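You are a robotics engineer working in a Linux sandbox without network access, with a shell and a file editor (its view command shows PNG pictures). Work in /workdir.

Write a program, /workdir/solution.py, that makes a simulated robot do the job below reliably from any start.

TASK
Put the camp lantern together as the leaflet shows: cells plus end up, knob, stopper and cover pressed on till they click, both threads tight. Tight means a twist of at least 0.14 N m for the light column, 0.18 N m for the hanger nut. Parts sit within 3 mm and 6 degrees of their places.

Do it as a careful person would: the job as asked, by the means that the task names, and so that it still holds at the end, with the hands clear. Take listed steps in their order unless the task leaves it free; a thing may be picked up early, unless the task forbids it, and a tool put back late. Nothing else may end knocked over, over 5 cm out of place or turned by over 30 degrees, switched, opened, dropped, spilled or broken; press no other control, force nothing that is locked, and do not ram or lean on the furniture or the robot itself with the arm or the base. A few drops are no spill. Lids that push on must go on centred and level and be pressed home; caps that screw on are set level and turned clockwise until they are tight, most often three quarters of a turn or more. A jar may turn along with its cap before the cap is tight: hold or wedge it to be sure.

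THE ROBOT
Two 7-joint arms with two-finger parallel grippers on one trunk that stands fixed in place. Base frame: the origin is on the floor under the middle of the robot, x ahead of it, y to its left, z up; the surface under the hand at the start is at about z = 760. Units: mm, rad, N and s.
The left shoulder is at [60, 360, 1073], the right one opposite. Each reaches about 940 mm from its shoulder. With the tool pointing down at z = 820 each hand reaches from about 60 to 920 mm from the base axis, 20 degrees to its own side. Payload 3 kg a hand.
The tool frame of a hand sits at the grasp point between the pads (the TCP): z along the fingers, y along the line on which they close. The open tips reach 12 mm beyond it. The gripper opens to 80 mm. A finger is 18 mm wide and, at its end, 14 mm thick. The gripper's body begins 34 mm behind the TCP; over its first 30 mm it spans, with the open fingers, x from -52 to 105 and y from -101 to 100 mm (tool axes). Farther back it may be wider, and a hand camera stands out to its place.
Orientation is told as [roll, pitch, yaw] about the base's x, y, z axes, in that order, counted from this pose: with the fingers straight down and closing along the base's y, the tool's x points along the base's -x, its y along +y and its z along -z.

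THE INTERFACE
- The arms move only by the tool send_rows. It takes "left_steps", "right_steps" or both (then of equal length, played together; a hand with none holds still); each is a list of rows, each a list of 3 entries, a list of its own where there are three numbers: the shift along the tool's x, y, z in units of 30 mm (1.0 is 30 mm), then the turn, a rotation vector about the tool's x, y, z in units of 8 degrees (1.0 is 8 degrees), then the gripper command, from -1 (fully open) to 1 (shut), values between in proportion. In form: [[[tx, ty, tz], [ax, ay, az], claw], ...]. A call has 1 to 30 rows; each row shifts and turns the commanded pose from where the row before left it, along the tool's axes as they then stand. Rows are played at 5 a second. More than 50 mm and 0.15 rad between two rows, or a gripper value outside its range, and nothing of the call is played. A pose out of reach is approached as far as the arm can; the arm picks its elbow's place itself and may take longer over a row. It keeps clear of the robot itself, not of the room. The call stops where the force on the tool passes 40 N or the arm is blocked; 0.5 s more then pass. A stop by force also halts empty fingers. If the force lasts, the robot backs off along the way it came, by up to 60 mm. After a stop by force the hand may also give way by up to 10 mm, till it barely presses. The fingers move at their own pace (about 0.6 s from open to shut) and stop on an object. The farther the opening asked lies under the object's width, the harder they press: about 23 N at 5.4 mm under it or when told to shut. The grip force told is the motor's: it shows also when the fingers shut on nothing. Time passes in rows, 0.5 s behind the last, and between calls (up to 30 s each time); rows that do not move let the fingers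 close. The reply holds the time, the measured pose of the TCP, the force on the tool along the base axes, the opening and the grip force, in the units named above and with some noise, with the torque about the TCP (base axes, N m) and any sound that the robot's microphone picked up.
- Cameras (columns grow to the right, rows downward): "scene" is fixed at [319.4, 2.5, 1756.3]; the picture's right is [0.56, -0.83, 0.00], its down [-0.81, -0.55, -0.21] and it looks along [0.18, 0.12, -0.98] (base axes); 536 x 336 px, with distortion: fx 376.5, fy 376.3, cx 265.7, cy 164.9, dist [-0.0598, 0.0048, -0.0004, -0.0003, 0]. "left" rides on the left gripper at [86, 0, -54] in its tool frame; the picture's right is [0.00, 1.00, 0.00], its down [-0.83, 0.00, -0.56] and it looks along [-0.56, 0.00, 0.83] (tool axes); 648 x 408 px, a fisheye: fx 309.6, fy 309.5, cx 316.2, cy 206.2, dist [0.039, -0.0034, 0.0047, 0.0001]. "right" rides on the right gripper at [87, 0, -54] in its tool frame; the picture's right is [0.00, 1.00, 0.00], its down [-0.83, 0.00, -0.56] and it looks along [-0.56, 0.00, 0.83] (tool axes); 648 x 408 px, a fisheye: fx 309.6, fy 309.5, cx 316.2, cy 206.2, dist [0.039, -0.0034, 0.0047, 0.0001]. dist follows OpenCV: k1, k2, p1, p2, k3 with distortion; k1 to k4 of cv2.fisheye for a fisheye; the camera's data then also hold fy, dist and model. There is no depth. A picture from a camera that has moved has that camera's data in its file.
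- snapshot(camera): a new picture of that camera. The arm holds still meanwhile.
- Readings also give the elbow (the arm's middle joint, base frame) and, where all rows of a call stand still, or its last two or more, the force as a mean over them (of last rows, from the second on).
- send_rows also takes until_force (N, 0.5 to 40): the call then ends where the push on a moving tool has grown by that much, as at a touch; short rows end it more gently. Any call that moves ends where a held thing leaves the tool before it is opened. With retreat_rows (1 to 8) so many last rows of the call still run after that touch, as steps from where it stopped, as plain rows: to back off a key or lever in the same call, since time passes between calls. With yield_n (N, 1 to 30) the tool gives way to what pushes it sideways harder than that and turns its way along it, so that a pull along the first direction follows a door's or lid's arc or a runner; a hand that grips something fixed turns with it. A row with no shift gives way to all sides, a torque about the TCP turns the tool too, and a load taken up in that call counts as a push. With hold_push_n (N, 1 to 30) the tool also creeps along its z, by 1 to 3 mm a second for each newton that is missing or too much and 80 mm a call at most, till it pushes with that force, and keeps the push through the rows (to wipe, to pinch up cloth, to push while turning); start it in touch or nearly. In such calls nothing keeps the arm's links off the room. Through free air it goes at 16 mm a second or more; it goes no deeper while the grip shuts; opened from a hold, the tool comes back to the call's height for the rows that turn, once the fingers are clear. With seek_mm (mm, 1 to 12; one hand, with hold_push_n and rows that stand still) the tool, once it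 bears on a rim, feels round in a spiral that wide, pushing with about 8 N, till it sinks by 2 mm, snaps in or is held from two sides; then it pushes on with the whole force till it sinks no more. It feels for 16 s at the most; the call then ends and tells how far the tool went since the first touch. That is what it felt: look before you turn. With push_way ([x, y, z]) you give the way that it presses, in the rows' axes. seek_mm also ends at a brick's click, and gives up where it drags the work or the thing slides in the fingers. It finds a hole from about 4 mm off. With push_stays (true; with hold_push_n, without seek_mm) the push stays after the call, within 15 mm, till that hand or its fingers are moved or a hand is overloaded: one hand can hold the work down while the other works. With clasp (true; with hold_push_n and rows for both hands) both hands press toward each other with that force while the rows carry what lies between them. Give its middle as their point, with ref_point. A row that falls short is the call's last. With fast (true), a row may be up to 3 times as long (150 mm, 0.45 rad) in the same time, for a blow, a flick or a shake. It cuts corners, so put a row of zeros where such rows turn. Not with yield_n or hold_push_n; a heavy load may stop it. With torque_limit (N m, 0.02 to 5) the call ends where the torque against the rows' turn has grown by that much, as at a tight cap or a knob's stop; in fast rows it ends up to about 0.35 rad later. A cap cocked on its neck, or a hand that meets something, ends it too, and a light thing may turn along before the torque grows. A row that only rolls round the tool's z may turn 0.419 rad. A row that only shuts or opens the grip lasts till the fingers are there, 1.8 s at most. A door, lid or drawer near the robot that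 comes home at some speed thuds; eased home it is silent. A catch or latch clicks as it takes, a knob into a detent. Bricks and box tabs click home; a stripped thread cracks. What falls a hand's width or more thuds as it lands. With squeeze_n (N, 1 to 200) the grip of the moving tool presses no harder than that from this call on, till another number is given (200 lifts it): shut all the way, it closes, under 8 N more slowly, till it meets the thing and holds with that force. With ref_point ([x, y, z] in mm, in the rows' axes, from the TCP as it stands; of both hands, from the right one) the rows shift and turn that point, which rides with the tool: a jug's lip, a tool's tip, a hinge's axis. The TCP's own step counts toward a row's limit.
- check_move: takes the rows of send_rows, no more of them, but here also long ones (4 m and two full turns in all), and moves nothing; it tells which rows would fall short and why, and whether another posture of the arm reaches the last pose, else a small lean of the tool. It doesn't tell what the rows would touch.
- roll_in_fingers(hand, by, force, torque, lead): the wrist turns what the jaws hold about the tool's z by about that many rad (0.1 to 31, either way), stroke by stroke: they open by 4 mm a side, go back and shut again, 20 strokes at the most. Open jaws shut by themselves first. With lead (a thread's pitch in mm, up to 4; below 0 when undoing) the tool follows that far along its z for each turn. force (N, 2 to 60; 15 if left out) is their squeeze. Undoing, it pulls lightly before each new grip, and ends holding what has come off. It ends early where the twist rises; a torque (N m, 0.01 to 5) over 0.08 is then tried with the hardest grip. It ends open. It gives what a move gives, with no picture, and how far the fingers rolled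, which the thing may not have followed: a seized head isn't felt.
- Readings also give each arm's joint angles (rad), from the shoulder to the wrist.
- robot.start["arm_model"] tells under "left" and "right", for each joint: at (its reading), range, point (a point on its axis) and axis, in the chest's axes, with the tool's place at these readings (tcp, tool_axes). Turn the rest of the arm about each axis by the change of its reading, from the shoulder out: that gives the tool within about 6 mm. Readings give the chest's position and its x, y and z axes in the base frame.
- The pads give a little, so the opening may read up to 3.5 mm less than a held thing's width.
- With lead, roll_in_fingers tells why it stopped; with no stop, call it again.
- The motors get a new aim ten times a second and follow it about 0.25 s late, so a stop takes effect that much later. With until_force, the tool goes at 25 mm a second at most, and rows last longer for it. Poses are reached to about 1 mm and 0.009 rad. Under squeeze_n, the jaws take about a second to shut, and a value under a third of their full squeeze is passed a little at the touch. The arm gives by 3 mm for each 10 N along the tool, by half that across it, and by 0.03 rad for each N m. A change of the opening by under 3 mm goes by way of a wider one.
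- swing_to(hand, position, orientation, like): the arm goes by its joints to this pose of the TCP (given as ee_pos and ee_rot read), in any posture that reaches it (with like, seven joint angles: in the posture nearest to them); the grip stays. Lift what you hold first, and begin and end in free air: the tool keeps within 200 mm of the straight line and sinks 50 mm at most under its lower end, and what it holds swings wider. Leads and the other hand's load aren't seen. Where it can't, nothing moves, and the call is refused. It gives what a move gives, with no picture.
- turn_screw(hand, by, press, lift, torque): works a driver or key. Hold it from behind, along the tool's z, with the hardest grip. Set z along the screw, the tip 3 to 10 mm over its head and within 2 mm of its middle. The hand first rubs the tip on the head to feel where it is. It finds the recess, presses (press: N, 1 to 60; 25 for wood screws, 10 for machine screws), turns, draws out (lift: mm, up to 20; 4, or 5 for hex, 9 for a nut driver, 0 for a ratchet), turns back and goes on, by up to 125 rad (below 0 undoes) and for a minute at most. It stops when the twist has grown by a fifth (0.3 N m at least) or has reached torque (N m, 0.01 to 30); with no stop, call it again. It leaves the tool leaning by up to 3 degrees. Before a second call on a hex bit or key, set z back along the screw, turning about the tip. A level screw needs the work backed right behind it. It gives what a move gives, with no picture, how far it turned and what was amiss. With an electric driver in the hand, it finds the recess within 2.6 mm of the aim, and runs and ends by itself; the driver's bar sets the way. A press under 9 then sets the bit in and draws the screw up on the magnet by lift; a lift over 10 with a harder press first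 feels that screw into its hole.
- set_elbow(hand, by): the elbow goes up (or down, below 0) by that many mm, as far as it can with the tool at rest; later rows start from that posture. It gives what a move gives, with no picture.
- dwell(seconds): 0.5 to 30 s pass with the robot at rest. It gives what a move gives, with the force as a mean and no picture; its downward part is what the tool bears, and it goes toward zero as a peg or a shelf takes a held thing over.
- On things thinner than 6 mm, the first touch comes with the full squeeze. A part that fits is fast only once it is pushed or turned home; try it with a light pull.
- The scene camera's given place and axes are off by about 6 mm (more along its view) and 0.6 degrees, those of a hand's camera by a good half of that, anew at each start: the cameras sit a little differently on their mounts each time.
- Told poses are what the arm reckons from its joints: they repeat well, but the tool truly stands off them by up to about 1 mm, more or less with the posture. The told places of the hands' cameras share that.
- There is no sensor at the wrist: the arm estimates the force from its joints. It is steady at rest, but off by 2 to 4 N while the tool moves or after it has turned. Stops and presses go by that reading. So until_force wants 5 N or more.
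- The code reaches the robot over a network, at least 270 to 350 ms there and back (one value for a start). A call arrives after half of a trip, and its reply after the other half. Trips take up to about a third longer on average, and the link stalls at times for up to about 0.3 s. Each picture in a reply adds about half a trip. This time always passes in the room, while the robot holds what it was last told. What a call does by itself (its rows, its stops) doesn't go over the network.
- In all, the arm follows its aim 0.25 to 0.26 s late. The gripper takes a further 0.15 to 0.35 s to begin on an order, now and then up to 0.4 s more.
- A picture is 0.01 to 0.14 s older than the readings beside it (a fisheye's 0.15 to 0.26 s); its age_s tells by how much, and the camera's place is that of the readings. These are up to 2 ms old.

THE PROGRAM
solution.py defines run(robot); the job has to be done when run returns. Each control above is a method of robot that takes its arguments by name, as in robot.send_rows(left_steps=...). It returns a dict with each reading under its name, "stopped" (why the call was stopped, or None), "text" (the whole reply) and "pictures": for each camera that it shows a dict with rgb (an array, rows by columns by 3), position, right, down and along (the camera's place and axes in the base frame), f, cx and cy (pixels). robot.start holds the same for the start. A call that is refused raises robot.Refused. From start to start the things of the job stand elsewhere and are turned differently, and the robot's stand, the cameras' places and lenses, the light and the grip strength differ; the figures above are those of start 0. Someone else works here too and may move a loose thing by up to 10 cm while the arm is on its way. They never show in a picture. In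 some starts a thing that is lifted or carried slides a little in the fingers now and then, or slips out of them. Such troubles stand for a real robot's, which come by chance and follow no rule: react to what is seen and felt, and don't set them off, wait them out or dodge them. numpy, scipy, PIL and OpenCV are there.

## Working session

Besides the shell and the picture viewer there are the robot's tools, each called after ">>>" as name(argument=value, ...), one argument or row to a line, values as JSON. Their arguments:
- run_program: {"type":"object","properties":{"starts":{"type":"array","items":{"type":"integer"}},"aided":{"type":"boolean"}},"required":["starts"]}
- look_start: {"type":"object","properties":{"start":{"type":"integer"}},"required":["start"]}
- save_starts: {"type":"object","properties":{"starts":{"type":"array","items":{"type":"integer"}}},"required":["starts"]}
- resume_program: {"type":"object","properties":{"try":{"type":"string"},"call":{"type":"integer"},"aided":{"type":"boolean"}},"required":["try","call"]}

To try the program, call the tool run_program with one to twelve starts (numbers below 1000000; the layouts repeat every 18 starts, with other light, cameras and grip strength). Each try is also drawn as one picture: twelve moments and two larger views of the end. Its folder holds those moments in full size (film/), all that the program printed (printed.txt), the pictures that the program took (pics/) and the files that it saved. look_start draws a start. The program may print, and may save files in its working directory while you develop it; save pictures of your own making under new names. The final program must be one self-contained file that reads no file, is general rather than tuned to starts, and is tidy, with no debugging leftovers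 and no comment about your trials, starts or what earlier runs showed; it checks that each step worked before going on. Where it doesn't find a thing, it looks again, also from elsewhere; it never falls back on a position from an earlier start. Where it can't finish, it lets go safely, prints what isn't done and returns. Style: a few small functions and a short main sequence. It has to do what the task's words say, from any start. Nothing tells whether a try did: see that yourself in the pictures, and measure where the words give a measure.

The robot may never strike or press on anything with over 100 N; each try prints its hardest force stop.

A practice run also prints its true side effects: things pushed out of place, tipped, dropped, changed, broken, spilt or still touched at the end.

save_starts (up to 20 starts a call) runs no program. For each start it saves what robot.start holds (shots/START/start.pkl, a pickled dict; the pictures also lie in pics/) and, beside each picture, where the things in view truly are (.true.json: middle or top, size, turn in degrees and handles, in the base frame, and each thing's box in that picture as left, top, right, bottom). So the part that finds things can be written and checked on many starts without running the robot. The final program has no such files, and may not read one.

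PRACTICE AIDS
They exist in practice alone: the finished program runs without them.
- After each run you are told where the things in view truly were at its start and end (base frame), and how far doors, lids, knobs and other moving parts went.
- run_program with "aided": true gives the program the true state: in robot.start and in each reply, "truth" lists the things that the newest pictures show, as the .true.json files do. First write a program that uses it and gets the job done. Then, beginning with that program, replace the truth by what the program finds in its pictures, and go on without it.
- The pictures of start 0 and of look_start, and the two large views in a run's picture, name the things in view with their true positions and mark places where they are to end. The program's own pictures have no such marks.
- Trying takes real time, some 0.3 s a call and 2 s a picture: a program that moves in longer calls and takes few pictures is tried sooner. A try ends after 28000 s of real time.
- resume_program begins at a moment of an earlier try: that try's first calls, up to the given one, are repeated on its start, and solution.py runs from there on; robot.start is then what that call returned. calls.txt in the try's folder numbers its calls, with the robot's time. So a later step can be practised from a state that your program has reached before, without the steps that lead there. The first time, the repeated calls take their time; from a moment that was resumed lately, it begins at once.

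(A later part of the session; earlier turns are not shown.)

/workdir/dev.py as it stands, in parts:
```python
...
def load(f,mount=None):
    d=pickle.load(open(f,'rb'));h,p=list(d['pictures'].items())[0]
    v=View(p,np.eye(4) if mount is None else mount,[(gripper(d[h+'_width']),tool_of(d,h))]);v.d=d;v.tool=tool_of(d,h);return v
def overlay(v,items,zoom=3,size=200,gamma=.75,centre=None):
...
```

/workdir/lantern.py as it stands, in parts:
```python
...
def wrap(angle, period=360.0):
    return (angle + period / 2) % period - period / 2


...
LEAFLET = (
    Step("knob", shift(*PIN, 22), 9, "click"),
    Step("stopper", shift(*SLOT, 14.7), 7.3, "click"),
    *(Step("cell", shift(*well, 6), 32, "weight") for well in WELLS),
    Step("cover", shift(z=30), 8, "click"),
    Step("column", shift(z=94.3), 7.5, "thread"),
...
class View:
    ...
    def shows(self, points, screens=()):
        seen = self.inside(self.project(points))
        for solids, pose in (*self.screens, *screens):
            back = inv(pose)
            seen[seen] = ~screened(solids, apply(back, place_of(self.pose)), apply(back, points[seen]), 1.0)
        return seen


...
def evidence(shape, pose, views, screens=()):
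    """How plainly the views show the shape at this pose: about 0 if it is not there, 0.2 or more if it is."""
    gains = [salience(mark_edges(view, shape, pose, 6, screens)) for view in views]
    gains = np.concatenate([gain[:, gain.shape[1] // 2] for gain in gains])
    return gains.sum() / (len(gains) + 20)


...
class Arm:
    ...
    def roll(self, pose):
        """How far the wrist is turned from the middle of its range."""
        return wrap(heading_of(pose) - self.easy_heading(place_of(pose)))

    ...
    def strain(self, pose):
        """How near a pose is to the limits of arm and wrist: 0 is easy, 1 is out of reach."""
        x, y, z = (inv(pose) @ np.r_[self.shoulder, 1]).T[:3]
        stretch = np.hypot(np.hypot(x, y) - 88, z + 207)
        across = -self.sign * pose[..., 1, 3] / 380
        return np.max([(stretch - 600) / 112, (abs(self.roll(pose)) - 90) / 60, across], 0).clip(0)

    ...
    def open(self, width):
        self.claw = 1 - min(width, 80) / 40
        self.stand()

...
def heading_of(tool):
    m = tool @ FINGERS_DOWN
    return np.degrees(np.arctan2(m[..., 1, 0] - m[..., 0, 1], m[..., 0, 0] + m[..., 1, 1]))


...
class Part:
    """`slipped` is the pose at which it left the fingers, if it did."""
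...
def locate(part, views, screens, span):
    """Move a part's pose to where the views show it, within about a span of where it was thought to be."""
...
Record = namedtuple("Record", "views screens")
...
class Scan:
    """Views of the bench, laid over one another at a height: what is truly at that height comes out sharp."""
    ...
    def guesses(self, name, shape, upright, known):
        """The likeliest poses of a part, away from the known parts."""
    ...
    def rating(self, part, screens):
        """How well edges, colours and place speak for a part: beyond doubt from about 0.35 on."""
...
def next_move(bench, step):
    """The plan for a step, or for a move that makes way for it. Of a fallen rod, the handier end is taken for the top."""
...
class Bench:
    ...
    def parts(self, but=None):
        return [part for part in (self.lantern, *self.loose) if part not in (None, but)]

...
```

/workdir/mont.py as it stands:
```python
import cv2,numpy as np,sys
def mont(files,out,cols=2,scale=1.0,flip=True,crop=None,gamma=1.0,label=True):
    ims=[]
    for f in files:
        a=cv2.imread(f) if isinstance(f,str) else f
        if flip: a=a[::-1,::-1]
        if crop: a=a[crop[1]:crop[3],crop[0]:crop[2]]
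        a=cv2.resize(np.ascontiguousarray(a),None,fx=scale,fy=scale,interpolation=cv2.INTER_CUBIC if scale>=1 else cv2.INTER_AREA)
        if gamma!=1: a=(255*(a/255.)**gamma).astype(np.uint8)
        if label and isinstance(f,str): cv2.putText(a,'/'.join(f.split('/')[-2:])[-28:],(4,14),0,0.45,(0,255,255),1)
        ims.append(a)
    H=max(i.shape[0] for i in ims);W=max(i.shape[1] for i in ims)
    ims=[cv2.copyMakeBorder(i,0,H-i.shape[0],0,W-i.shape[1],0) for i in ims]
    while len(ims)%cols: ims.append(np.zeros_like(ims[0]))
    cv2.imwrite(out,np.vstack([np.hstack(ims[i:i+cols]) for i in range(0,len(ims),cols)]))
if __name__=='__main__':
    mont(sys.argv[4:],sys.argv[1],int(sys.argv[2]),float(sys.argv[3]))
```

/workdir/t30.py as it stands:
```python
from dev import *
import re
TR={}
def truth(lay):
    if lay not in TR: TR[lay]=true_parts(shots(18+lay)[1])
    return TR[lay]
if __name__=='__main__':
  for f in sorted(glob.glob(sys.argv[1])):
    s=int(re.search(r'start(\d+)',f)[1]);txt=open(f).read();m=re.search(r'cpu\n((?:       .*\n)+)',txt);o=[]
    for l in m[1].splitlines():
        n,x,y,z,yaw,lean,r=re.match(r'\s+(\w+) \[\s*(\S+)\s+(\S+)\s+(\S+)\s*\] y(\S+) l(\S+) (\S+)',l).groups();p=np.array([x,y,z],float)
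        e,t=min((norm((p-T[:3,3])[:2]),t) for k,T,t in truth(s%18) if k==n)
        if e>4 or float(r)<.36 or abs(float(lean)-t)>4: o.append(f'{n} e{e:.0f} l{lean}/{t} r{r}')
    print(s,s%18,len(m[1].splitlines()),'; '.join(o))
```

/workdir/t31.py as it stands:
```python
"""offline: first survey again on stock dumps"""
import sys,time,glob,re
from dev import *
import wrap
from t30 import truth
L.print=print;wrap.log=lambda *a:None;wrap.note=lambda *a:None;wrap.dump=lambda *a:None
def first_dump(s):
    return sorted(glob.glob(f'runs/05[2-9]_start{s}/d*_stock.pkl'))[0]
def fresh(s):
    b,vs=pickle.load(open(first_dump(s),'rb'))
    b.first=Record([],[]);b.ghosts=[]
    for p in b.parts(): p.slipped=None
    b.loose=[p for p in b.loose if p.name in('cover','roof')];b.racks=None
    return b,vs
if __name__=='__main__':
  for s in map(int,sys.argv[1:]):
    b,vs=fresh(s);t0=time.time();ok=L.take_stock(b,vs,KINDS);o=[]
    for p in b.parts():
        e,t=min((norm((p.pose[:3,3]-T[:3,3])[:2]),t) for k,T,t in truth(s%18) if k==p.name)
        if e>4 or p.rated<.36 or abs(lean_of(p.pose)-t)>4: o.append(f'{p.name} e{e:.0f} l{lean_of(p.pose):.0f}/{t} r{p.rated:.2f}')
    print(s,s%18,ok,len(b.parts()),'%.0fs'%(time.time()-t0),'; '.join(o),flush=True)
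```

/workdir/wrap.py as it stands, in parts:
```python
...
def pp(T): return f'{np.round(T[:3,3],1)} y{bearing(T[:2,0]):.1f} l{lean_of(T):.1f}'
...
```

```bash
cd /workdir; cat > t32.py <<'E'
from t31 import *
b,vs=fresh(69);scan=Scan(vs,b.first)
T=[T for k,T,t in truth(15) if k=='nut'][0];print(pp(T))
sh=SHAPES['nut']
for pose in scan.guesses('nut',sh,True,b.parts())[:6]+[T]:
    p=Part('nut',sh,locate(Part('nut',sh,pose),vs,[],4));print(pp(pose),'->',pp(p.pose),scan.rating(p,[]),evidence(sh,p.pose,vs))
for pose in scan.guesses('nut',sh,False,b.parts())[:3]:
    p=Part('nut',sh,locate(Part('nut',sh,pose),vs,[],4));print(pp(pose),'->',pp(p.pose),scan.rating(p,[]),evidence(sh,p.pose,vs))
    if norm(p.middle-T[:3,3])<20: q=p
ims=[overlay(v,[(sh,X)],zoom=5,size=60) for X in (T,q.pose) for v in vs if v.shows(T[:3,3][None])[0]]
n=len(ims)//2
cv2.imwrite('v/a.png',np.vstack([np.hstack(ims[:n]),np.hstack(ims[n:])]))
E
python3 t32.py
```

```text
[ 355. -164.  760.] yaw -62.0 lean 0.0
[ 353.2 -162.8  760. ] yaw 0.0 lean 0.0 -> [ 359.1 -163.3  761.6] yaw 4.5 lean 15.0 0.3098028203530703 0.1987872229947243
[773.2 177.8 766. ] yaw 0.0 lean 0.0 -> [773.5 177.9 768.1] yaw -3.1 lean 9.5 0.23324559815227985 0.17110021
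[699.8  75.8 760. ] yaw 0.0 lean 0.0 -> [702.5  77.  769.9] yaw 0.5 lean 12.5 0.22387907063988988 0.12803381976140682
[696.8 120.8 766. ] yaw 0.0 lean 0.0 -> [702.6 125.4 770.5] yaw -5.0 lean 22.8 0.24356564108951434 0.14568017537443384
[735.8 122.2 760. ] yaw 0.0 lean 0.0 -> [729.1 126.4 769.5] yaw -2.4 lean 8.7 0.17414460579614288 0.09164739369164353
[647.2 297.8 766. ] yaw 0.0 lean 0.0 -> [648.1 300.3 764.3] yaw 0.1 lean 4.1 0.238229295782124 0.1581097679057469
[ 355. -164.  760.] yaw -62.0 lean 0.0 -> [ 359.  -163.5  761.6] yaw -62.7 lean 14.8 0.3397198950052841 0.19795873920625287
[ 351.9 -164.1  779.8] yaw 10.0 lean 90.0 -> [ 355.7 -165.1  773.9] yaw -0.3 lean 83.2 0.34914146411285363 0.24625659686565962
[ 353.2 -212.2  779.8] yaw 0.0 lean 90.0 -> [ 354.  -210.8  775.6] yaw -1.1 lean 87.0 0.23761714768756567 0.13541817250822125
[351.8 192.8 773.8] yaw 0.0 lean 90.0 -> [354.9 190.  774.7] yaw 65.3 lean 83.5 0.30819665056444945 0.2019052055736655
```

View /workdir/v/a.png

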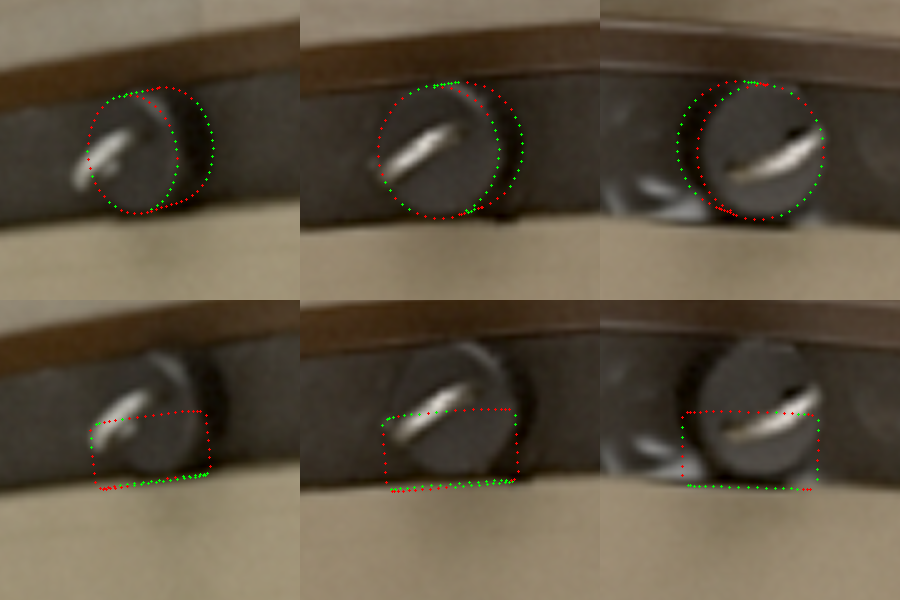

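```bash
cd /workdir; grep -h "FALLEN \(nut\|knob\|stopper\|globe\|roof\|cover\|column\)" runs/054_*/log.txt | cut -d']' -f2- | sort | cut -c1-70; grep -c . runs/054_start69/log.txt; ls runs/*_start33 runs/*_start51 runs/*_start15 2>/dev/null | head -20
```

```text
 FALLEN column [548.0, 3.0, 786.0] -136.0 79 [26.0, 26.0, 94.0]
 FALLEN column [549.0, 281.0, 813.0] 25.0 0 [26.0, 26.0, 94.0]
 FALLEN cover [478.0, 469.0, 802.0] 114.0 0 [92.0, 92.0, 72.0]
 FALLEN cover [523.0, 218.0, 802.0] 154.0 0 [92.0, 92.0, 72.0]
 FALLEN cover [531.0, 161.0, 833.0] -159.0 0 [92.0, 92.0, 72.0]
 FALLEN cover [544.0, 384.0, 799.0] -31.0 4 [92.0, 92.0, 72.0]
 FALLEN cover [583.0, 3.0, 829.0] 158.0 30 [92.0, 92.0, 72.0]
 FALLEN cover [593.0, 191.0, 833.0] -77.0 0 [92.0, 92.0, 72.0]
 FALLEN cover [606.0, 332.0, 802.0] 156.0 0 [92.0, 92.0, 72.0]
 FALLEN globe [486.0, 71.0, 803.0] -75.0 0 [57.0, 57.0, 74.0]
 FALLEN globe [545.0, -107.0, 803.0] -172.0 0 [57.0, 57.0, 74.0]
 FALLEN knob [392.0, -68.0, 774.0] 154.0 0 [20.0, 20.0, 16.0]
 FALLEN knob [394.0, 104.0, 774.0] -140.0 0 [20.0, 20.0, 16.0]
 FALLEN knob [464.0, -161.0, 774.0] -21.0 0 [20.0, 20.0, 16.0]
 FALLEN knob [570.0, -124.0, 774.0] 160.0 0 [20.0, 20.0, 16.0]
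 FALLEN knob [572.0, 143.0, 774.0] 155.0 0 [20.0, 20.0, 16.0]
 FALLEN knob [614.0, -105.0, 774.0] -89.0 0 [20.0, 20.0, 16.0]
 FALLEN nut [1038.0, -597.0, 14.0] -97.0 88 [28.0, 28.0, 34.0]
 FALLEN nut [355.0, -164.0, 777.0] -62.0 0 [28.0, 28.0, 34.0]
 FALLEN nut [455.0, -124.0, 783.0] -47.0 0 [28.0, 28.0, 34.0]
 FALLEN nut [472.0, 197.0, 783.0] -120.0 0 [28.0, 28.0, 34.0]
 FALLEN nut [477.0, -134.0, 796.0] -102.0 0 [28.0, 28.0, 34.0]
 FALLEN nut [503.0, -86.0, 796.0] 10.0 0 [28.0, 28.0, 34.0]
 FALLEN nut [531.0, -84.0, 776.0] -84.0 127 [28.0, 28.0, 34.0]
 FALLEN nut [564.0, -299.0, 783.0] 76.0 0 [28.0, 28.0, 34.0]
 FALLEN nut [581.0, -302.0, 783.0] 118.0 0 [28.0, 28.0, 34.0]
 FALLEN nut [59.0, 190.0, 60.0] 133.0 90 [28.0, 28.0, 34.0]
 FALLEN nut [632.0, -28.0, 783.0] 62.0 0 [28.0, 28.0, 34.0]
 FALLEN roof [444.0, 88.0, 778.0] 86.0 180 [92.0, 92.0, 25.0]
 FALLEN roof [446.0, -85.0, 778.0] 85.0 0 [92.0, 92.0, 25.0]
 FALLEN roof [494.0, -58.0, 778.0] 135.0 0 [92.0, 92.0, 25.0]
 FALLEN roof [538.0, -174.0, 778.0] -85.0 0 [92.0, 92.0, 25.0]
 FALLEN roof [586.0, -214.0, 778.0] -86.0 0 [92.0, 92.0, 25.0]
 FALLEN roof [614.0, -46.0, 795.0] -59.0 22 [92.0, 92.0, 25.0]
 FALLEN stopper [377.0, 145.0, 776.0] 85.0 90 [20.0, 14.0, 21.0]
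 FALLEN stopper [434.0, -44.0, 776.0] -52.0 0 [20.0, 14.0, 21.0]
 FALLEN stopper [462.0, -26.0, 776.0] 118.0 0 [20.0, 14.0, 21.0]
 FALLEN stopper [528.0, -77.0, 773.0] 42.0 90 [20.0, 14.0, 21.0]
 FALLEN stopper [569.0, 4.0, 773.0] 11.0 90 [20.0, 14.0, 21.0]
 FALLEN stopper [643.0, 32.0, 810.0] 159.0 93 [20.0, 14.0, 21.0]
46
runs/029_start33:
calls.txt
film
film.png
pics
printed.txt
shots.pkl
solution.py

runs/034_start33:
calls.txt
d0035_stock.pkl
d0044_around_cell.pkl
d0044_plan.pkl
d0048_measure_cell.pkl
d0055_hold_cell.pkl
d0062_measure_cell.pkl
d0072_around_cell.pkl
d0076_measure_cell.pkl
d0083_hold_cell.pkl
```

```bash
cd /workdir; grep -H "end cpu" runs/052_*/log.txt; grep -h "stock" runs/052_start55/log.txt runs/052_start74/log.txt; grep -h "Trouble" runs/052_*/log.txt | cut -c1-100; nproc; free -m
```

```text
runs/052_start54/log.txt:[756 1421s] end cpu 177
runs/052_start55/log.txt:[450 882s] end cpu 153
runs/052_start57/log.txt:[390 884s] end cpu 449
runs/052_start58/log.txt:[635 1121s] end cpu 87
runs/052_start59/log.txt:[694 1263s] end cpu 119
runs/052_start61/log.txt:[743 1369s] end cpu 168
runs/052_start62/log.txt:[740 1307s] end cpu 161
runs/052_start63/log.txt:[645 1133s] end cpu 79
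runs/052_start64/log.txt:[625 1106s] end cpu 80
runs/052_start65/log.txt:[626 1097s] end cpu 84
runs/052_start66/log.txt:[665 1214s] end cpu 114
runs/052_start74/log.txt:[717 1359s] end cpu 214
[26 44s] stock True 13s cpu
[51 109s] stock True 31s cpu
[385 702s] stock True 31s cpu
[421 800s] stock True 29s cpu
[450 882s] stock True 24s cpu
[26 43s] stock True 12s cpu
[51 104s] stock True 31s cpu
[481 847s] stock True 23s cpu
[585 1047s] stock True 29s cpu
[621 1141s] stock False 29s cpu
[646 1209s] stock True 51s cpu
[175 347s] Trouble: the cell has left the fingers.
[329 630s] Trouble: the column has left the fingers.
[517 973s] Trouble: the left hand was stopped on its way.
[356 647s] Trouble: the globe has left the fingers.
[392 748s] Trouble: the globe is not where it was seen.
[421 800s] Trouble: there is no way to fit the globe.
[450 882s] Trouble: there is no way to fit the globe.
[193 365s] Trouble: the right hand was stopped on its way.
[232 469s] Trouble: the cell is not where it was seen.
[311 662s] Trouble: no cell is in sight.
[390 884s] Trouble: no cell is in sight.
[67 167s] Trouble: the lantern is not where it was seen.
[93 211s] Trouble: the left hand was stopped on its way.
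[127 303s] Trouble: the left hand was stopped on its way.
[61 151s] Trouble: the fingers found no knob.
[90 204s] Trouble: there is no way to fit the knob.
[248 467s] Trouble: the fingers found no cover.
[452 794s] Trouble: the globe has left the fingers.
[556 997s] Trouble: the rod has left the fingers.
[592 1089s] Trouble: the rod is not where it was seen.
[717 1359s] Trouble: the roof has left the fingers.
2
               total        used        free      shared  buff/cache   available
Mem:            3984         364        3252          13         609        3620
Swap:              0           0           0
```

```bash
cd /workdir; for s in 54 57 59 61 62 66; do echo "== $s"; grep -B4 "Trouble" runs/052_start$s/log.txt | grep -v "^       " | cut -c1-170 | head -24; done
```

```text
== 54
[164 328s]   inspect cell height -0.1 ev 0.17 sup 0.65 | err [ 0.3  1.6 -1.1] yaw -27.0 tilt 0
[164 328s] === step 3 cell: cell [551.3 357.2 766. ] y0.0 l0.0 left tilt 0 -> [504.4  37.  771.5] y-98.1 l0.0 cost 0.0 (0s)
[170 338s]   measure cell [550.9 357.9 765.7] y0.0 l0.0 moved [-0.5  0.7 -0.3 -0.  -0.   0. ] ev 0.22 | err [-1.1  0.9 -0.8] yaw 157.0 tilt 0
[173 343s]   feel 9 free short [-0.1  0.1 -0.3] F [-0.3  0.5  0.6]
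[175 347s] Trouble: the cell has left the fingers.
--
[318 611s]   inspect cover height 0.0 ev 0.32 sup 0.85 | err [-0.4  1.  -0.3] yaw -98.0 tilt 0
[318 611s] === step 7 column: column [ 353.6 -192.5  766. ] y2.9 l0.0 left tilt 0 -> [527.6  55.  860.1] y-68.2 l0.0 cost 0.5 (0s)
[324 621s]   measure column [ 352.9 -192.5  765.9] y2.9 l0.0 moved [-0.8 -0.  -0.1 -0.   0.  -0. ] ev 0.25 | err [-0.1  1.5 -0.3] yaw -172.0 tilt 0
[327 627s]   feel 9 free short [ 0.  -0.7 -0.3] F [-2.3  1.7  1.4]
[329 630s] Trouble: the column has left the fingers.
--
[513 965s]   track [527.6  54.5 766.8] y81.5 l0.0 moved [-0.2  0.   0.1  0.   0.   0. ] sup 0.64 | err [-0.6  1.1  0.8] yaw 82.0 tilt 0
[513 965s]   inspect rod height -0.1 ev 0.23 sup 0.71 | err [-0.1  1.   0.2] yaw -50.0 tilt 0
[513 965s] === step 10 rod: rod [591.2 -71.8 766. ] y-3.0 l0.0 left tilt 0 -> [490.1  26.8 842.8] y126.5 l0.0 cost 0.7 (0s)
[517 973s]    OUT OF REACH
[517 973s] Trouble: the left hand was stopped on its way.
== 57
[191 355s]   track [599.5 112.2 765. ] y8.4 l0.0 moved [-0.1  0.2 -0.2 -0.  -0.  -0. ] sup 0.80 | err [-0.2  0.3 -0.9] yaw 8.0 tilt 0
[191 355s]   inspect cell height -0.3 ev 0.19 sup 0.76 | err [-0.2  0.3 -1.8] yaw 174.0 tilt 0
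[191 355s] === step 5 cell: cell [ 322.  -247.5  772.6] y89.8 l93.2 right tilt 48 -> [ 420.8 -102.8  766. ] y0.0 l0.0 cost 7.7 (0s)
[193 365s]    OUT OF REACH
[193 365s] Trouble: the right hand was stopped on its way.
--
[222 415s] === step 5 cell: cell [ 324.2 -250.7  770.3] y89.3 l91.2 right tilt 48 -> [ 420.8 -102.8  766. ] y0.0 l0.0 cost 7.7 (0s)
[232 469s] Trouble: the cell is not where it was seen.
--
[311 662s] Trouble: no cell is in sight.
--
[390 884s] Trouble: no cell is in sight.
== 59
[57 148s]   track [780.5 -53.1 765.6] y159.4 l0.2 moved [-0.  0. -0. -0.  0. -0.] sup 0.86 | err [-0.9 -0.1 -0.3] yaw 159.0 tilt 0
[62 157s]   lined [ 1.  -0.2  6.4]
[63 159s]   feel 5 free short [ 0.9 -0.1  0.5] F [-1.4  0.   0. ]
[64 165s]   feel 18 TOUCH short [28.6 -7.3  5.5] F [-0.1  0.4 -2. ]
[67 167s] Trouble: the lantern is not where it was seen.
== 61
[84 183s]   measure stopper [356.7 179.6 770.8] y-36.9 l92.4 moved [-10.3   3.2  10.8  10.1  91.9  -8.9] ev 0.21 | err [ 0.2 -0.   0.3] yaw 160.0 tilt 90
[84 183s] === step 1 stopper: stopper [356.7 179.6 770.8] y-36.9 l92.4 left tilt 48 -> [397.6 116.2 767.2] y0.0 l12.0 cost 11.4 (1s)
[91 201s]    OUT OF REACH
[93 211s]    OUT OF REACH
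[93 211s] Trouble: the left hand was stopped on its way.
--
[122 260s] === step 1 stopper: stopper [358.5 177.1 774.1] y119.4 l89.6 left tilt 60 -> [397.6  -0.8 767.2] y0.0 l12.0 cost 13.0 (1s)
[127 303s]    OUT OF REACH
[127 303s] Trouble: the left hand was stopped on its way.
== 62
[51 104s] drawing None 3.3
[51 104s] === step 0 knob: knob [335.1 -79.9 766. ] y0.0 l0.0 left tilt 0 -> [557.3 -33.3 788. ] y111.3 l0.0 cost 1.9 (0s)
[57 145s]   measure knob [332.4 -83.3 760. ] y0.0 l0.0 moved [-2.7 -3.5 -6.  -0.   0.   0. ] ev 0.15 | err [-51.6  48.7  -6.7] yaw -178.0 tilt 0
[60 149s]   feel 9 free short [-0.1  0.6 -0.6] F [ 0.6  0.4 -0.8]
[61 151s] Trouble: the fingers found no knob.
--
[90 204s] drawing None 3.3
[90 204s] Trouble: there is no way to fit the knob.
== 66
[238 449s]   inspect cell height -0.6 ev 0.17 sup 0.79 | err [ 0.9 -1.3 -1.2] yaw -146.0 tilt 0
[238 449s] === step 6 cover: cover [558.5 211.3 766. ] y73.3 l0.0 left tilt 0 -> [702.2 -54.9 796.1] y-28.0 l0.3 cost 1.4 (0s)
[244 459s]   measure cover [560.7 210.1 766. ] y73.0 l0.0 moved [-0.6 -2.5  0.   0.   0.  -0.3] ev 0.20 | err [-42.3  48.1  -0.1] yaw 164.0 tilt 0
[247 465s]   feel 9 free short [-0.3  0.2 -0.6] F [0.3 0.3 0.9]
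[248 467s] Trouble: the fingers found no cover.
```

```bash
cd /workdir; sed -n 514,518p runs/052_start54/calls.txt | cut -c1-600; echo; sed -n 89,94p runs/052_start61/calls.txt | cut -c1-400
```

```text
514 969.0 s send_rows
515 970.0 s send_rows
516 970.4 s snapshot
517 973.0 s send_rows
518 974.1 s send_rows

89 197.2 s send_rows
90 197.6 s snapshot
91 201.2 s send_rows
92 206.3 s swing_to
93 211.2 s send_rows
94 212.2 s send_rows
```

```bash
cd /workdir; python3 - <<'E'
import pickle,numpy as np
d=pickle.load(open('shots/0/start.pkl','rb'))
m=d['arm_model']
for s in m:
    print(s)
    x=m[s]
    if isinstance(x,dict):
        for k,v in x.items(): print('  ',k,v)
    else: print(x)
E
```

```text
left
   at [0.07592, -0.09023, 0.05358, 2.30575, 0.00576, 0.92642, 0.12479]
   range [[-2.86234, 2.86234], [-1.72788, 1.72788], [-2.86234, 2.86234], [0.10472, 3.03687], [-2.86234, 2.86234], [-0.57596, 3.12414], [-3.64774, 2.07694]]
   point [[60.0, 360.0, 0.0], [60.0, 360.0, 0.0], [31.6, 362.2, 314.7], [113.1, 351.5, 322.1], [466.7, 306.4, 157.2], [466.7, 306.4, 157.2], [553.9, 295.3, 50.2]]
   axis [[0.0, 0.0, -1.0], [0.0759, 0.9971, 0.0], [0.0898, -0.0068, -0.9959], [0.1289, 0.9916, 0.0048], [-0.7929, 0.1002, 0.6011], [0.1255, 0.9921, 0.0002], [0.0006, -0.0003, 1.0]]
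   slides [False, False, False, False, False, False, False]
   tcp [553.9, 295.4, -49.8]
   tool_axes [[-1.0, 0.001, 0.0006], [0.001, 1.0, 0.0003], [-0.0006, 0.0003, -1.0]]
right
   at [0.22951, 0.04276, 0.07784, 1.96734, -0.00384, 1.13167, 0.30997]
   range [[-2.86234, 2.86234], [-1.72788, 1.72788], [-2.86234, 2.86234], [0.10472, 3.03687], [-2.86234, 2.86234], [-0.57596, 3.12414], [-3.64774, 2.07694]]
   point [[60.0, -360.0, 0.0], [60.0, -360.0, 0.0], [73.2, -356.9, 315.7], [151.7, -332.0, 312.2], [516.3, -216.0, 223.6], [516.3, -216.0, 223.6], [600.2, -189.2, 116.6]]
   axis [[0.0, 0.0, 1.0], [-0.2274, 0.9738, 0.0], [0.0417, 0.0097, 0.9991], [-0.3025, 0.9532, 0.0033], [0.8623, 0.2751, -0.4253], [-0.304, 0.9527, -0.0001], [0.0, -0.0001, -1.0]]
   slides [False, False, False, False, False, False, False]
   tcp [600.2, -189.2, 16.6]
   tool_axes [[-1.0, 0.0011, 0.0], [0.0011, 1.0, -0.0001], [0.0, -0.0001, -1.0]]
```

```bash
cd /workdir; cat > t33.py <<'E'
from dev import *
import wrap
L.print=print;wrap.log=lambda *a:None;wrap.note=lambda *a:None;wrap.dump=lambda *a:None
def lb(f):
    b=pickle.load(open(f,'rb'))[0];b.__dict__.setdefault('first',Record([],[]))
    for p in b.parts(): p.slipped=None
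    return b
if __name__=='__main__':
  for f in sys.argv[1:]:
    b=lb(f);p=L.next_move(b,LEAFLET[b.done]);a=p.arm;t=p.part.pose@p.grip;g=p.goal@p.grip
    print(f,a.side,'now',pp(a.pose),'h%.0f roll %.0f'%(heading_of(a.pose),a.roll(a.pose)),np.round(a.joints,2))
    for n,x in (('tool',t),('goal',g)): print('  ',n,x[:3,3],'z',x[:3,2],'h%.0f roll %.0f strain %.2f'%(heading_of(x),a.roll(x),a.strain(x)))
E
python3 t33.py runs/052_start54/d0513_plan.pkl runs/052_start61/d0084_plan.pkl runs/052_start61/d0122_plan.pkl runs/052_start57/d0191_plan.pkl; ls runs/052_start61 | head -30; sed -n '/^\[122/,/step 2/p' runs/052_start61/log.txt | grep -v "^       " | cut -c1-170
```

```text
runs/052_start54/d0513_plan.pkl left now [499.3  92.4 992.5] yaw 126.3 lean 179.5 h-54 roll 23 [ 2.2 -0.8 -1.5  2.2 -0.9  1.2  0.2]
   tool [591.2 -71.8 845. ] z [-0. -0. -1.] h-108 roll -24 strain 0.19
   goal [490.1  26.8 921.8] z [-0. -0. -1.] h21 roll 104 strain 0.24
runs/052_start61/d0084_plan.pkl left now [347.3 185.4 814.9] yaw 77.2 lean 169.9 h-103 roll -26 [ 0.2  0.1  0.3  2.8 -0.6  0.3 -0.7]
   tool [328.2 192.8 780.6] z [ 0.6 -0.3 -0.7] h155 roll -128 strain 0.63
   goal [393.1 116.2 799.9] z [ 0.6  0.  -0.8] h0 roll 81 strain 0.00
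runs/052_start61/d0122_plan.pkl left now [ 328.9  559.6 1100.1] yaw -180.0 lean 179.9 h0 roll 8 [-1.8 -1.2  0.8  2.6  0.8  1.6 -1.4]
   tool [337.  189.8 781.2] z [ 0.4 -0.2 -0.9] h-31 roll 46 strain 0.00
   goal [396.   -0.7 793.1] z [ 0.7 -0.  -0.7] h180 roll -88 strain 0.00
runs/052_start57/d0191_plan.pkl right now [ 329.3 -559.8 1100.5] yaw -179.8 lean 179.8 h0 roll -8 [-0.7 -0.7  0.1  2.6  0.   1.2 -0.7]
   tool [ 321.8 -316.1  779.9] z [ 0.   0.7 -0.7] h-90 roll -145 strain 0.91
   goal [ 409.6 -102.8  834. ] z [ 0.7  0.  -0.7] h0 roll -81 strain 0.00
calls.txt
d0051_plan.pkl
d0051_stock.pkl
d0057_measure_knob.pkl
d0065_hold_knob.pkl
d0065_track.pkl
d0069_hold_knob.pkl
d0069_track.pkl
d0078_inspect.pkl
d0078_plan.pkl
d0078_track.pkl
d0084_measure_stopper.pkl
d0084_plan.pkl
d0122_plan.pkl
d0122_stock.pkl
d0156_plan.pkl
d0156_stock.pkl
d0165_measure_stopper.pkl
d0173_hold_stopper.pkl
d0181_measure_stopper.pkl
d0181_plan.pkl
d0189_measure_globe.pkl
d0197_hold_globe.pkl
d0205_measure_globe.pkl
d0205_plan.pkl
d0211_measure_stopper.pkl
d0219_hold_stopper.pkl
d0219_track.pkl
d0223_hold_stopper.pkl
d0223_track.pkl
[122 260s] stock True 30s cpu
[122 260s] === step 1 stopper: stopper [358.5 177.1 774.1] y119.4 l89.6 left tilt 60 -> [397.6  -0.8 767.2] y0.0 l12.0 cost 13.0 (1s)
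[127 303s]    OUT OF REACH
[127 303s] Trouble: the left hand was stopped on its way.
[129 306s]    OUT OF REACH
[156 348s] stock True 38s cpu
[156 348s] === step 1 stopper: stopper [357.1 180.  769.9] y70.1 l89.8 right tilt 48 -> [396.7  -2.3 767.2] y45.0 l12.0 cost 13.9 (9s)
[165 395s]   measure stopper [356.7 179.2 770.2] y3.4 l90.6 moved [-0.2  0.9 -0.1 -3.5  0.8  0.8] ev 0.25 | err [ 0.1 -0.5  0. ] yaw 160.0 tilt 90
[168 403s]   feel 9 free short [-0.3  0.7  0.3] F [0.  0.7 1.4]
[173 413s]   hold stopper tip moved [-0.9  0.  -0.7] turn [-0.  -0.1  0. ] sup 0.64 w 12.7 | err [-1.2 -0.2  1. ] yaw 45.0 tilt 11
[175 417s]   feel 5 TOUCH short [ 0.6 -1.1  4.2] F [-1.2 -0.9  0.4]
[181 424s]   measure stopper [398.   -2.4 765.9] y45.4 l0.0 moved [-0.9  0.1 -0.1 -0.   0.   0.3] ev 0.26 | err [0.  0.6 0.4] yaw 45.0 tilt 0
[181 424s] === step 1 stopper: globe [489.4  50.9 766. ] y5.2 l0.0 right tilt 0 -> [569.2  -2.2 766. ] y0.0 l0.0 cost 7.5 (1s)
[189 445s]   measure globe [489.4  50.2 766. ] y5.2 l0.0 moved [-0.1 -0.7  0.   0.   0.   0. ] ev 0.28 | err [0.4 0.2 0. ] yaw -76.0 tilt 0
[192 450s]   feel 9 free short [-0.2 -0.2  0.3] F [ 0.8 -0.2 -0.7]
[197 457s]   hold globe tip moved [-0.5 -0.4  0.1] turn [0.1 0.  0. ] sup 0.72 w 55.7 | err [ 1.3  0.3 -0.2] yaw -82.0 tilt 0
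[199 462s]   feel 5 TOUCH short [-0.3 -0.9  4.1] F [-0.3  1.4 -1.4]
[205 468s]   measure globe [568.3  -3.  766. ] y-0.3 l0.0 moved [-0.6  0.2  0.  -0.   0.  -0. ] ev 0.27 | err [ 0.3 -0.   0. ] yaw -82.0 tilt 0
[205 468s] === step 1 stopper: stopper [398.   -2.4 765.9] y45.4 l0.0 right tilt 0 -> [573.3 168.3 780.7] y7.6 l0.0 cost 3.4 (0s)
[211 477s]   measure stopper [398.4  -2.6 766.3] y43.8 l0.0 moved [ 0.1 -0.4  0.3 -0.  -0.  -1.6] ev 0.28 | err [0.4 0.4 0.8] yaw 45.0 tilt 0
[214 485s]   feel 9 free short [-0.1 -0.3 -0.4] F [-0.3 -3.1  0.2]
[219 493s]   hold stopper tip moved [-0.1 -0.  -0.3] turn [-0.  -0.1  0. ] sup 0.48 w 19.5 | err [0.  0.9 0.4] yaw 6.0 tilt 1
[219 493s]   track [603.4 108.1 766.3] y-172.3 l0.0 moved [0.1 0.7 0.3 0.  0.  0.1] sup 0.81 | err [ 0.3 -0.   0.3] yaw -172.0 tilt 0
[221 497s]   feel 9 free short [ 0.1 -0.7  0.2] F [-1.  -0.2 -1.2]
[223 498s]   hold stopper tip moved [-0.1  0.  -0.3] turn [-0.  -0.1  0. ] sup 0.47 w 19.5 | err [0.2 1.  0.1] yaw 7.0 tilt 1
[223 498s]   track [603.2 107.8 766.7] y-172.3 l0.0 moved [ 0.3  0.3  0.4 -0.   0.  -0.1] sup 0.73 | err [ 0.  -0.3  0.7] yaw -172.0 tilt 0
[226 503s]   lined [-0.  -0.3  9.7]
[227 505s]   feel 5 TOUCH short [-0.1  0.4  5.2] F [-0.9  0.9  1.9]
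[228 506s]   feel 8 free short [-0.5  0.1  1.1] F [-1.3  2.5  1.6]
[229 507s]    HEARD snap
[230 508s]   click True push 2.2
[236 515s]   track [603.3 107.5 766.8] y-172.2 l0.0 moved [-0.1  0.3  0.1 -0.   0.   0.2] sup 0.89 | err [0.1 0.4 0.8] yaw -172.0 tilt 0
[236 515s]   inspect stopper height 0.2 ev 0.27 sup 0.90 | err [-0.1 -0.1  0.2] yaw 7.0 tilt 0
[236 515s] === step 2 cell: cell [623.2 223.2 766. ] y0.0 l0.0 left tilt 0 -> [585.4  83.9 772.8] y37.8 l0.0 cost 0.6 (0s)
```

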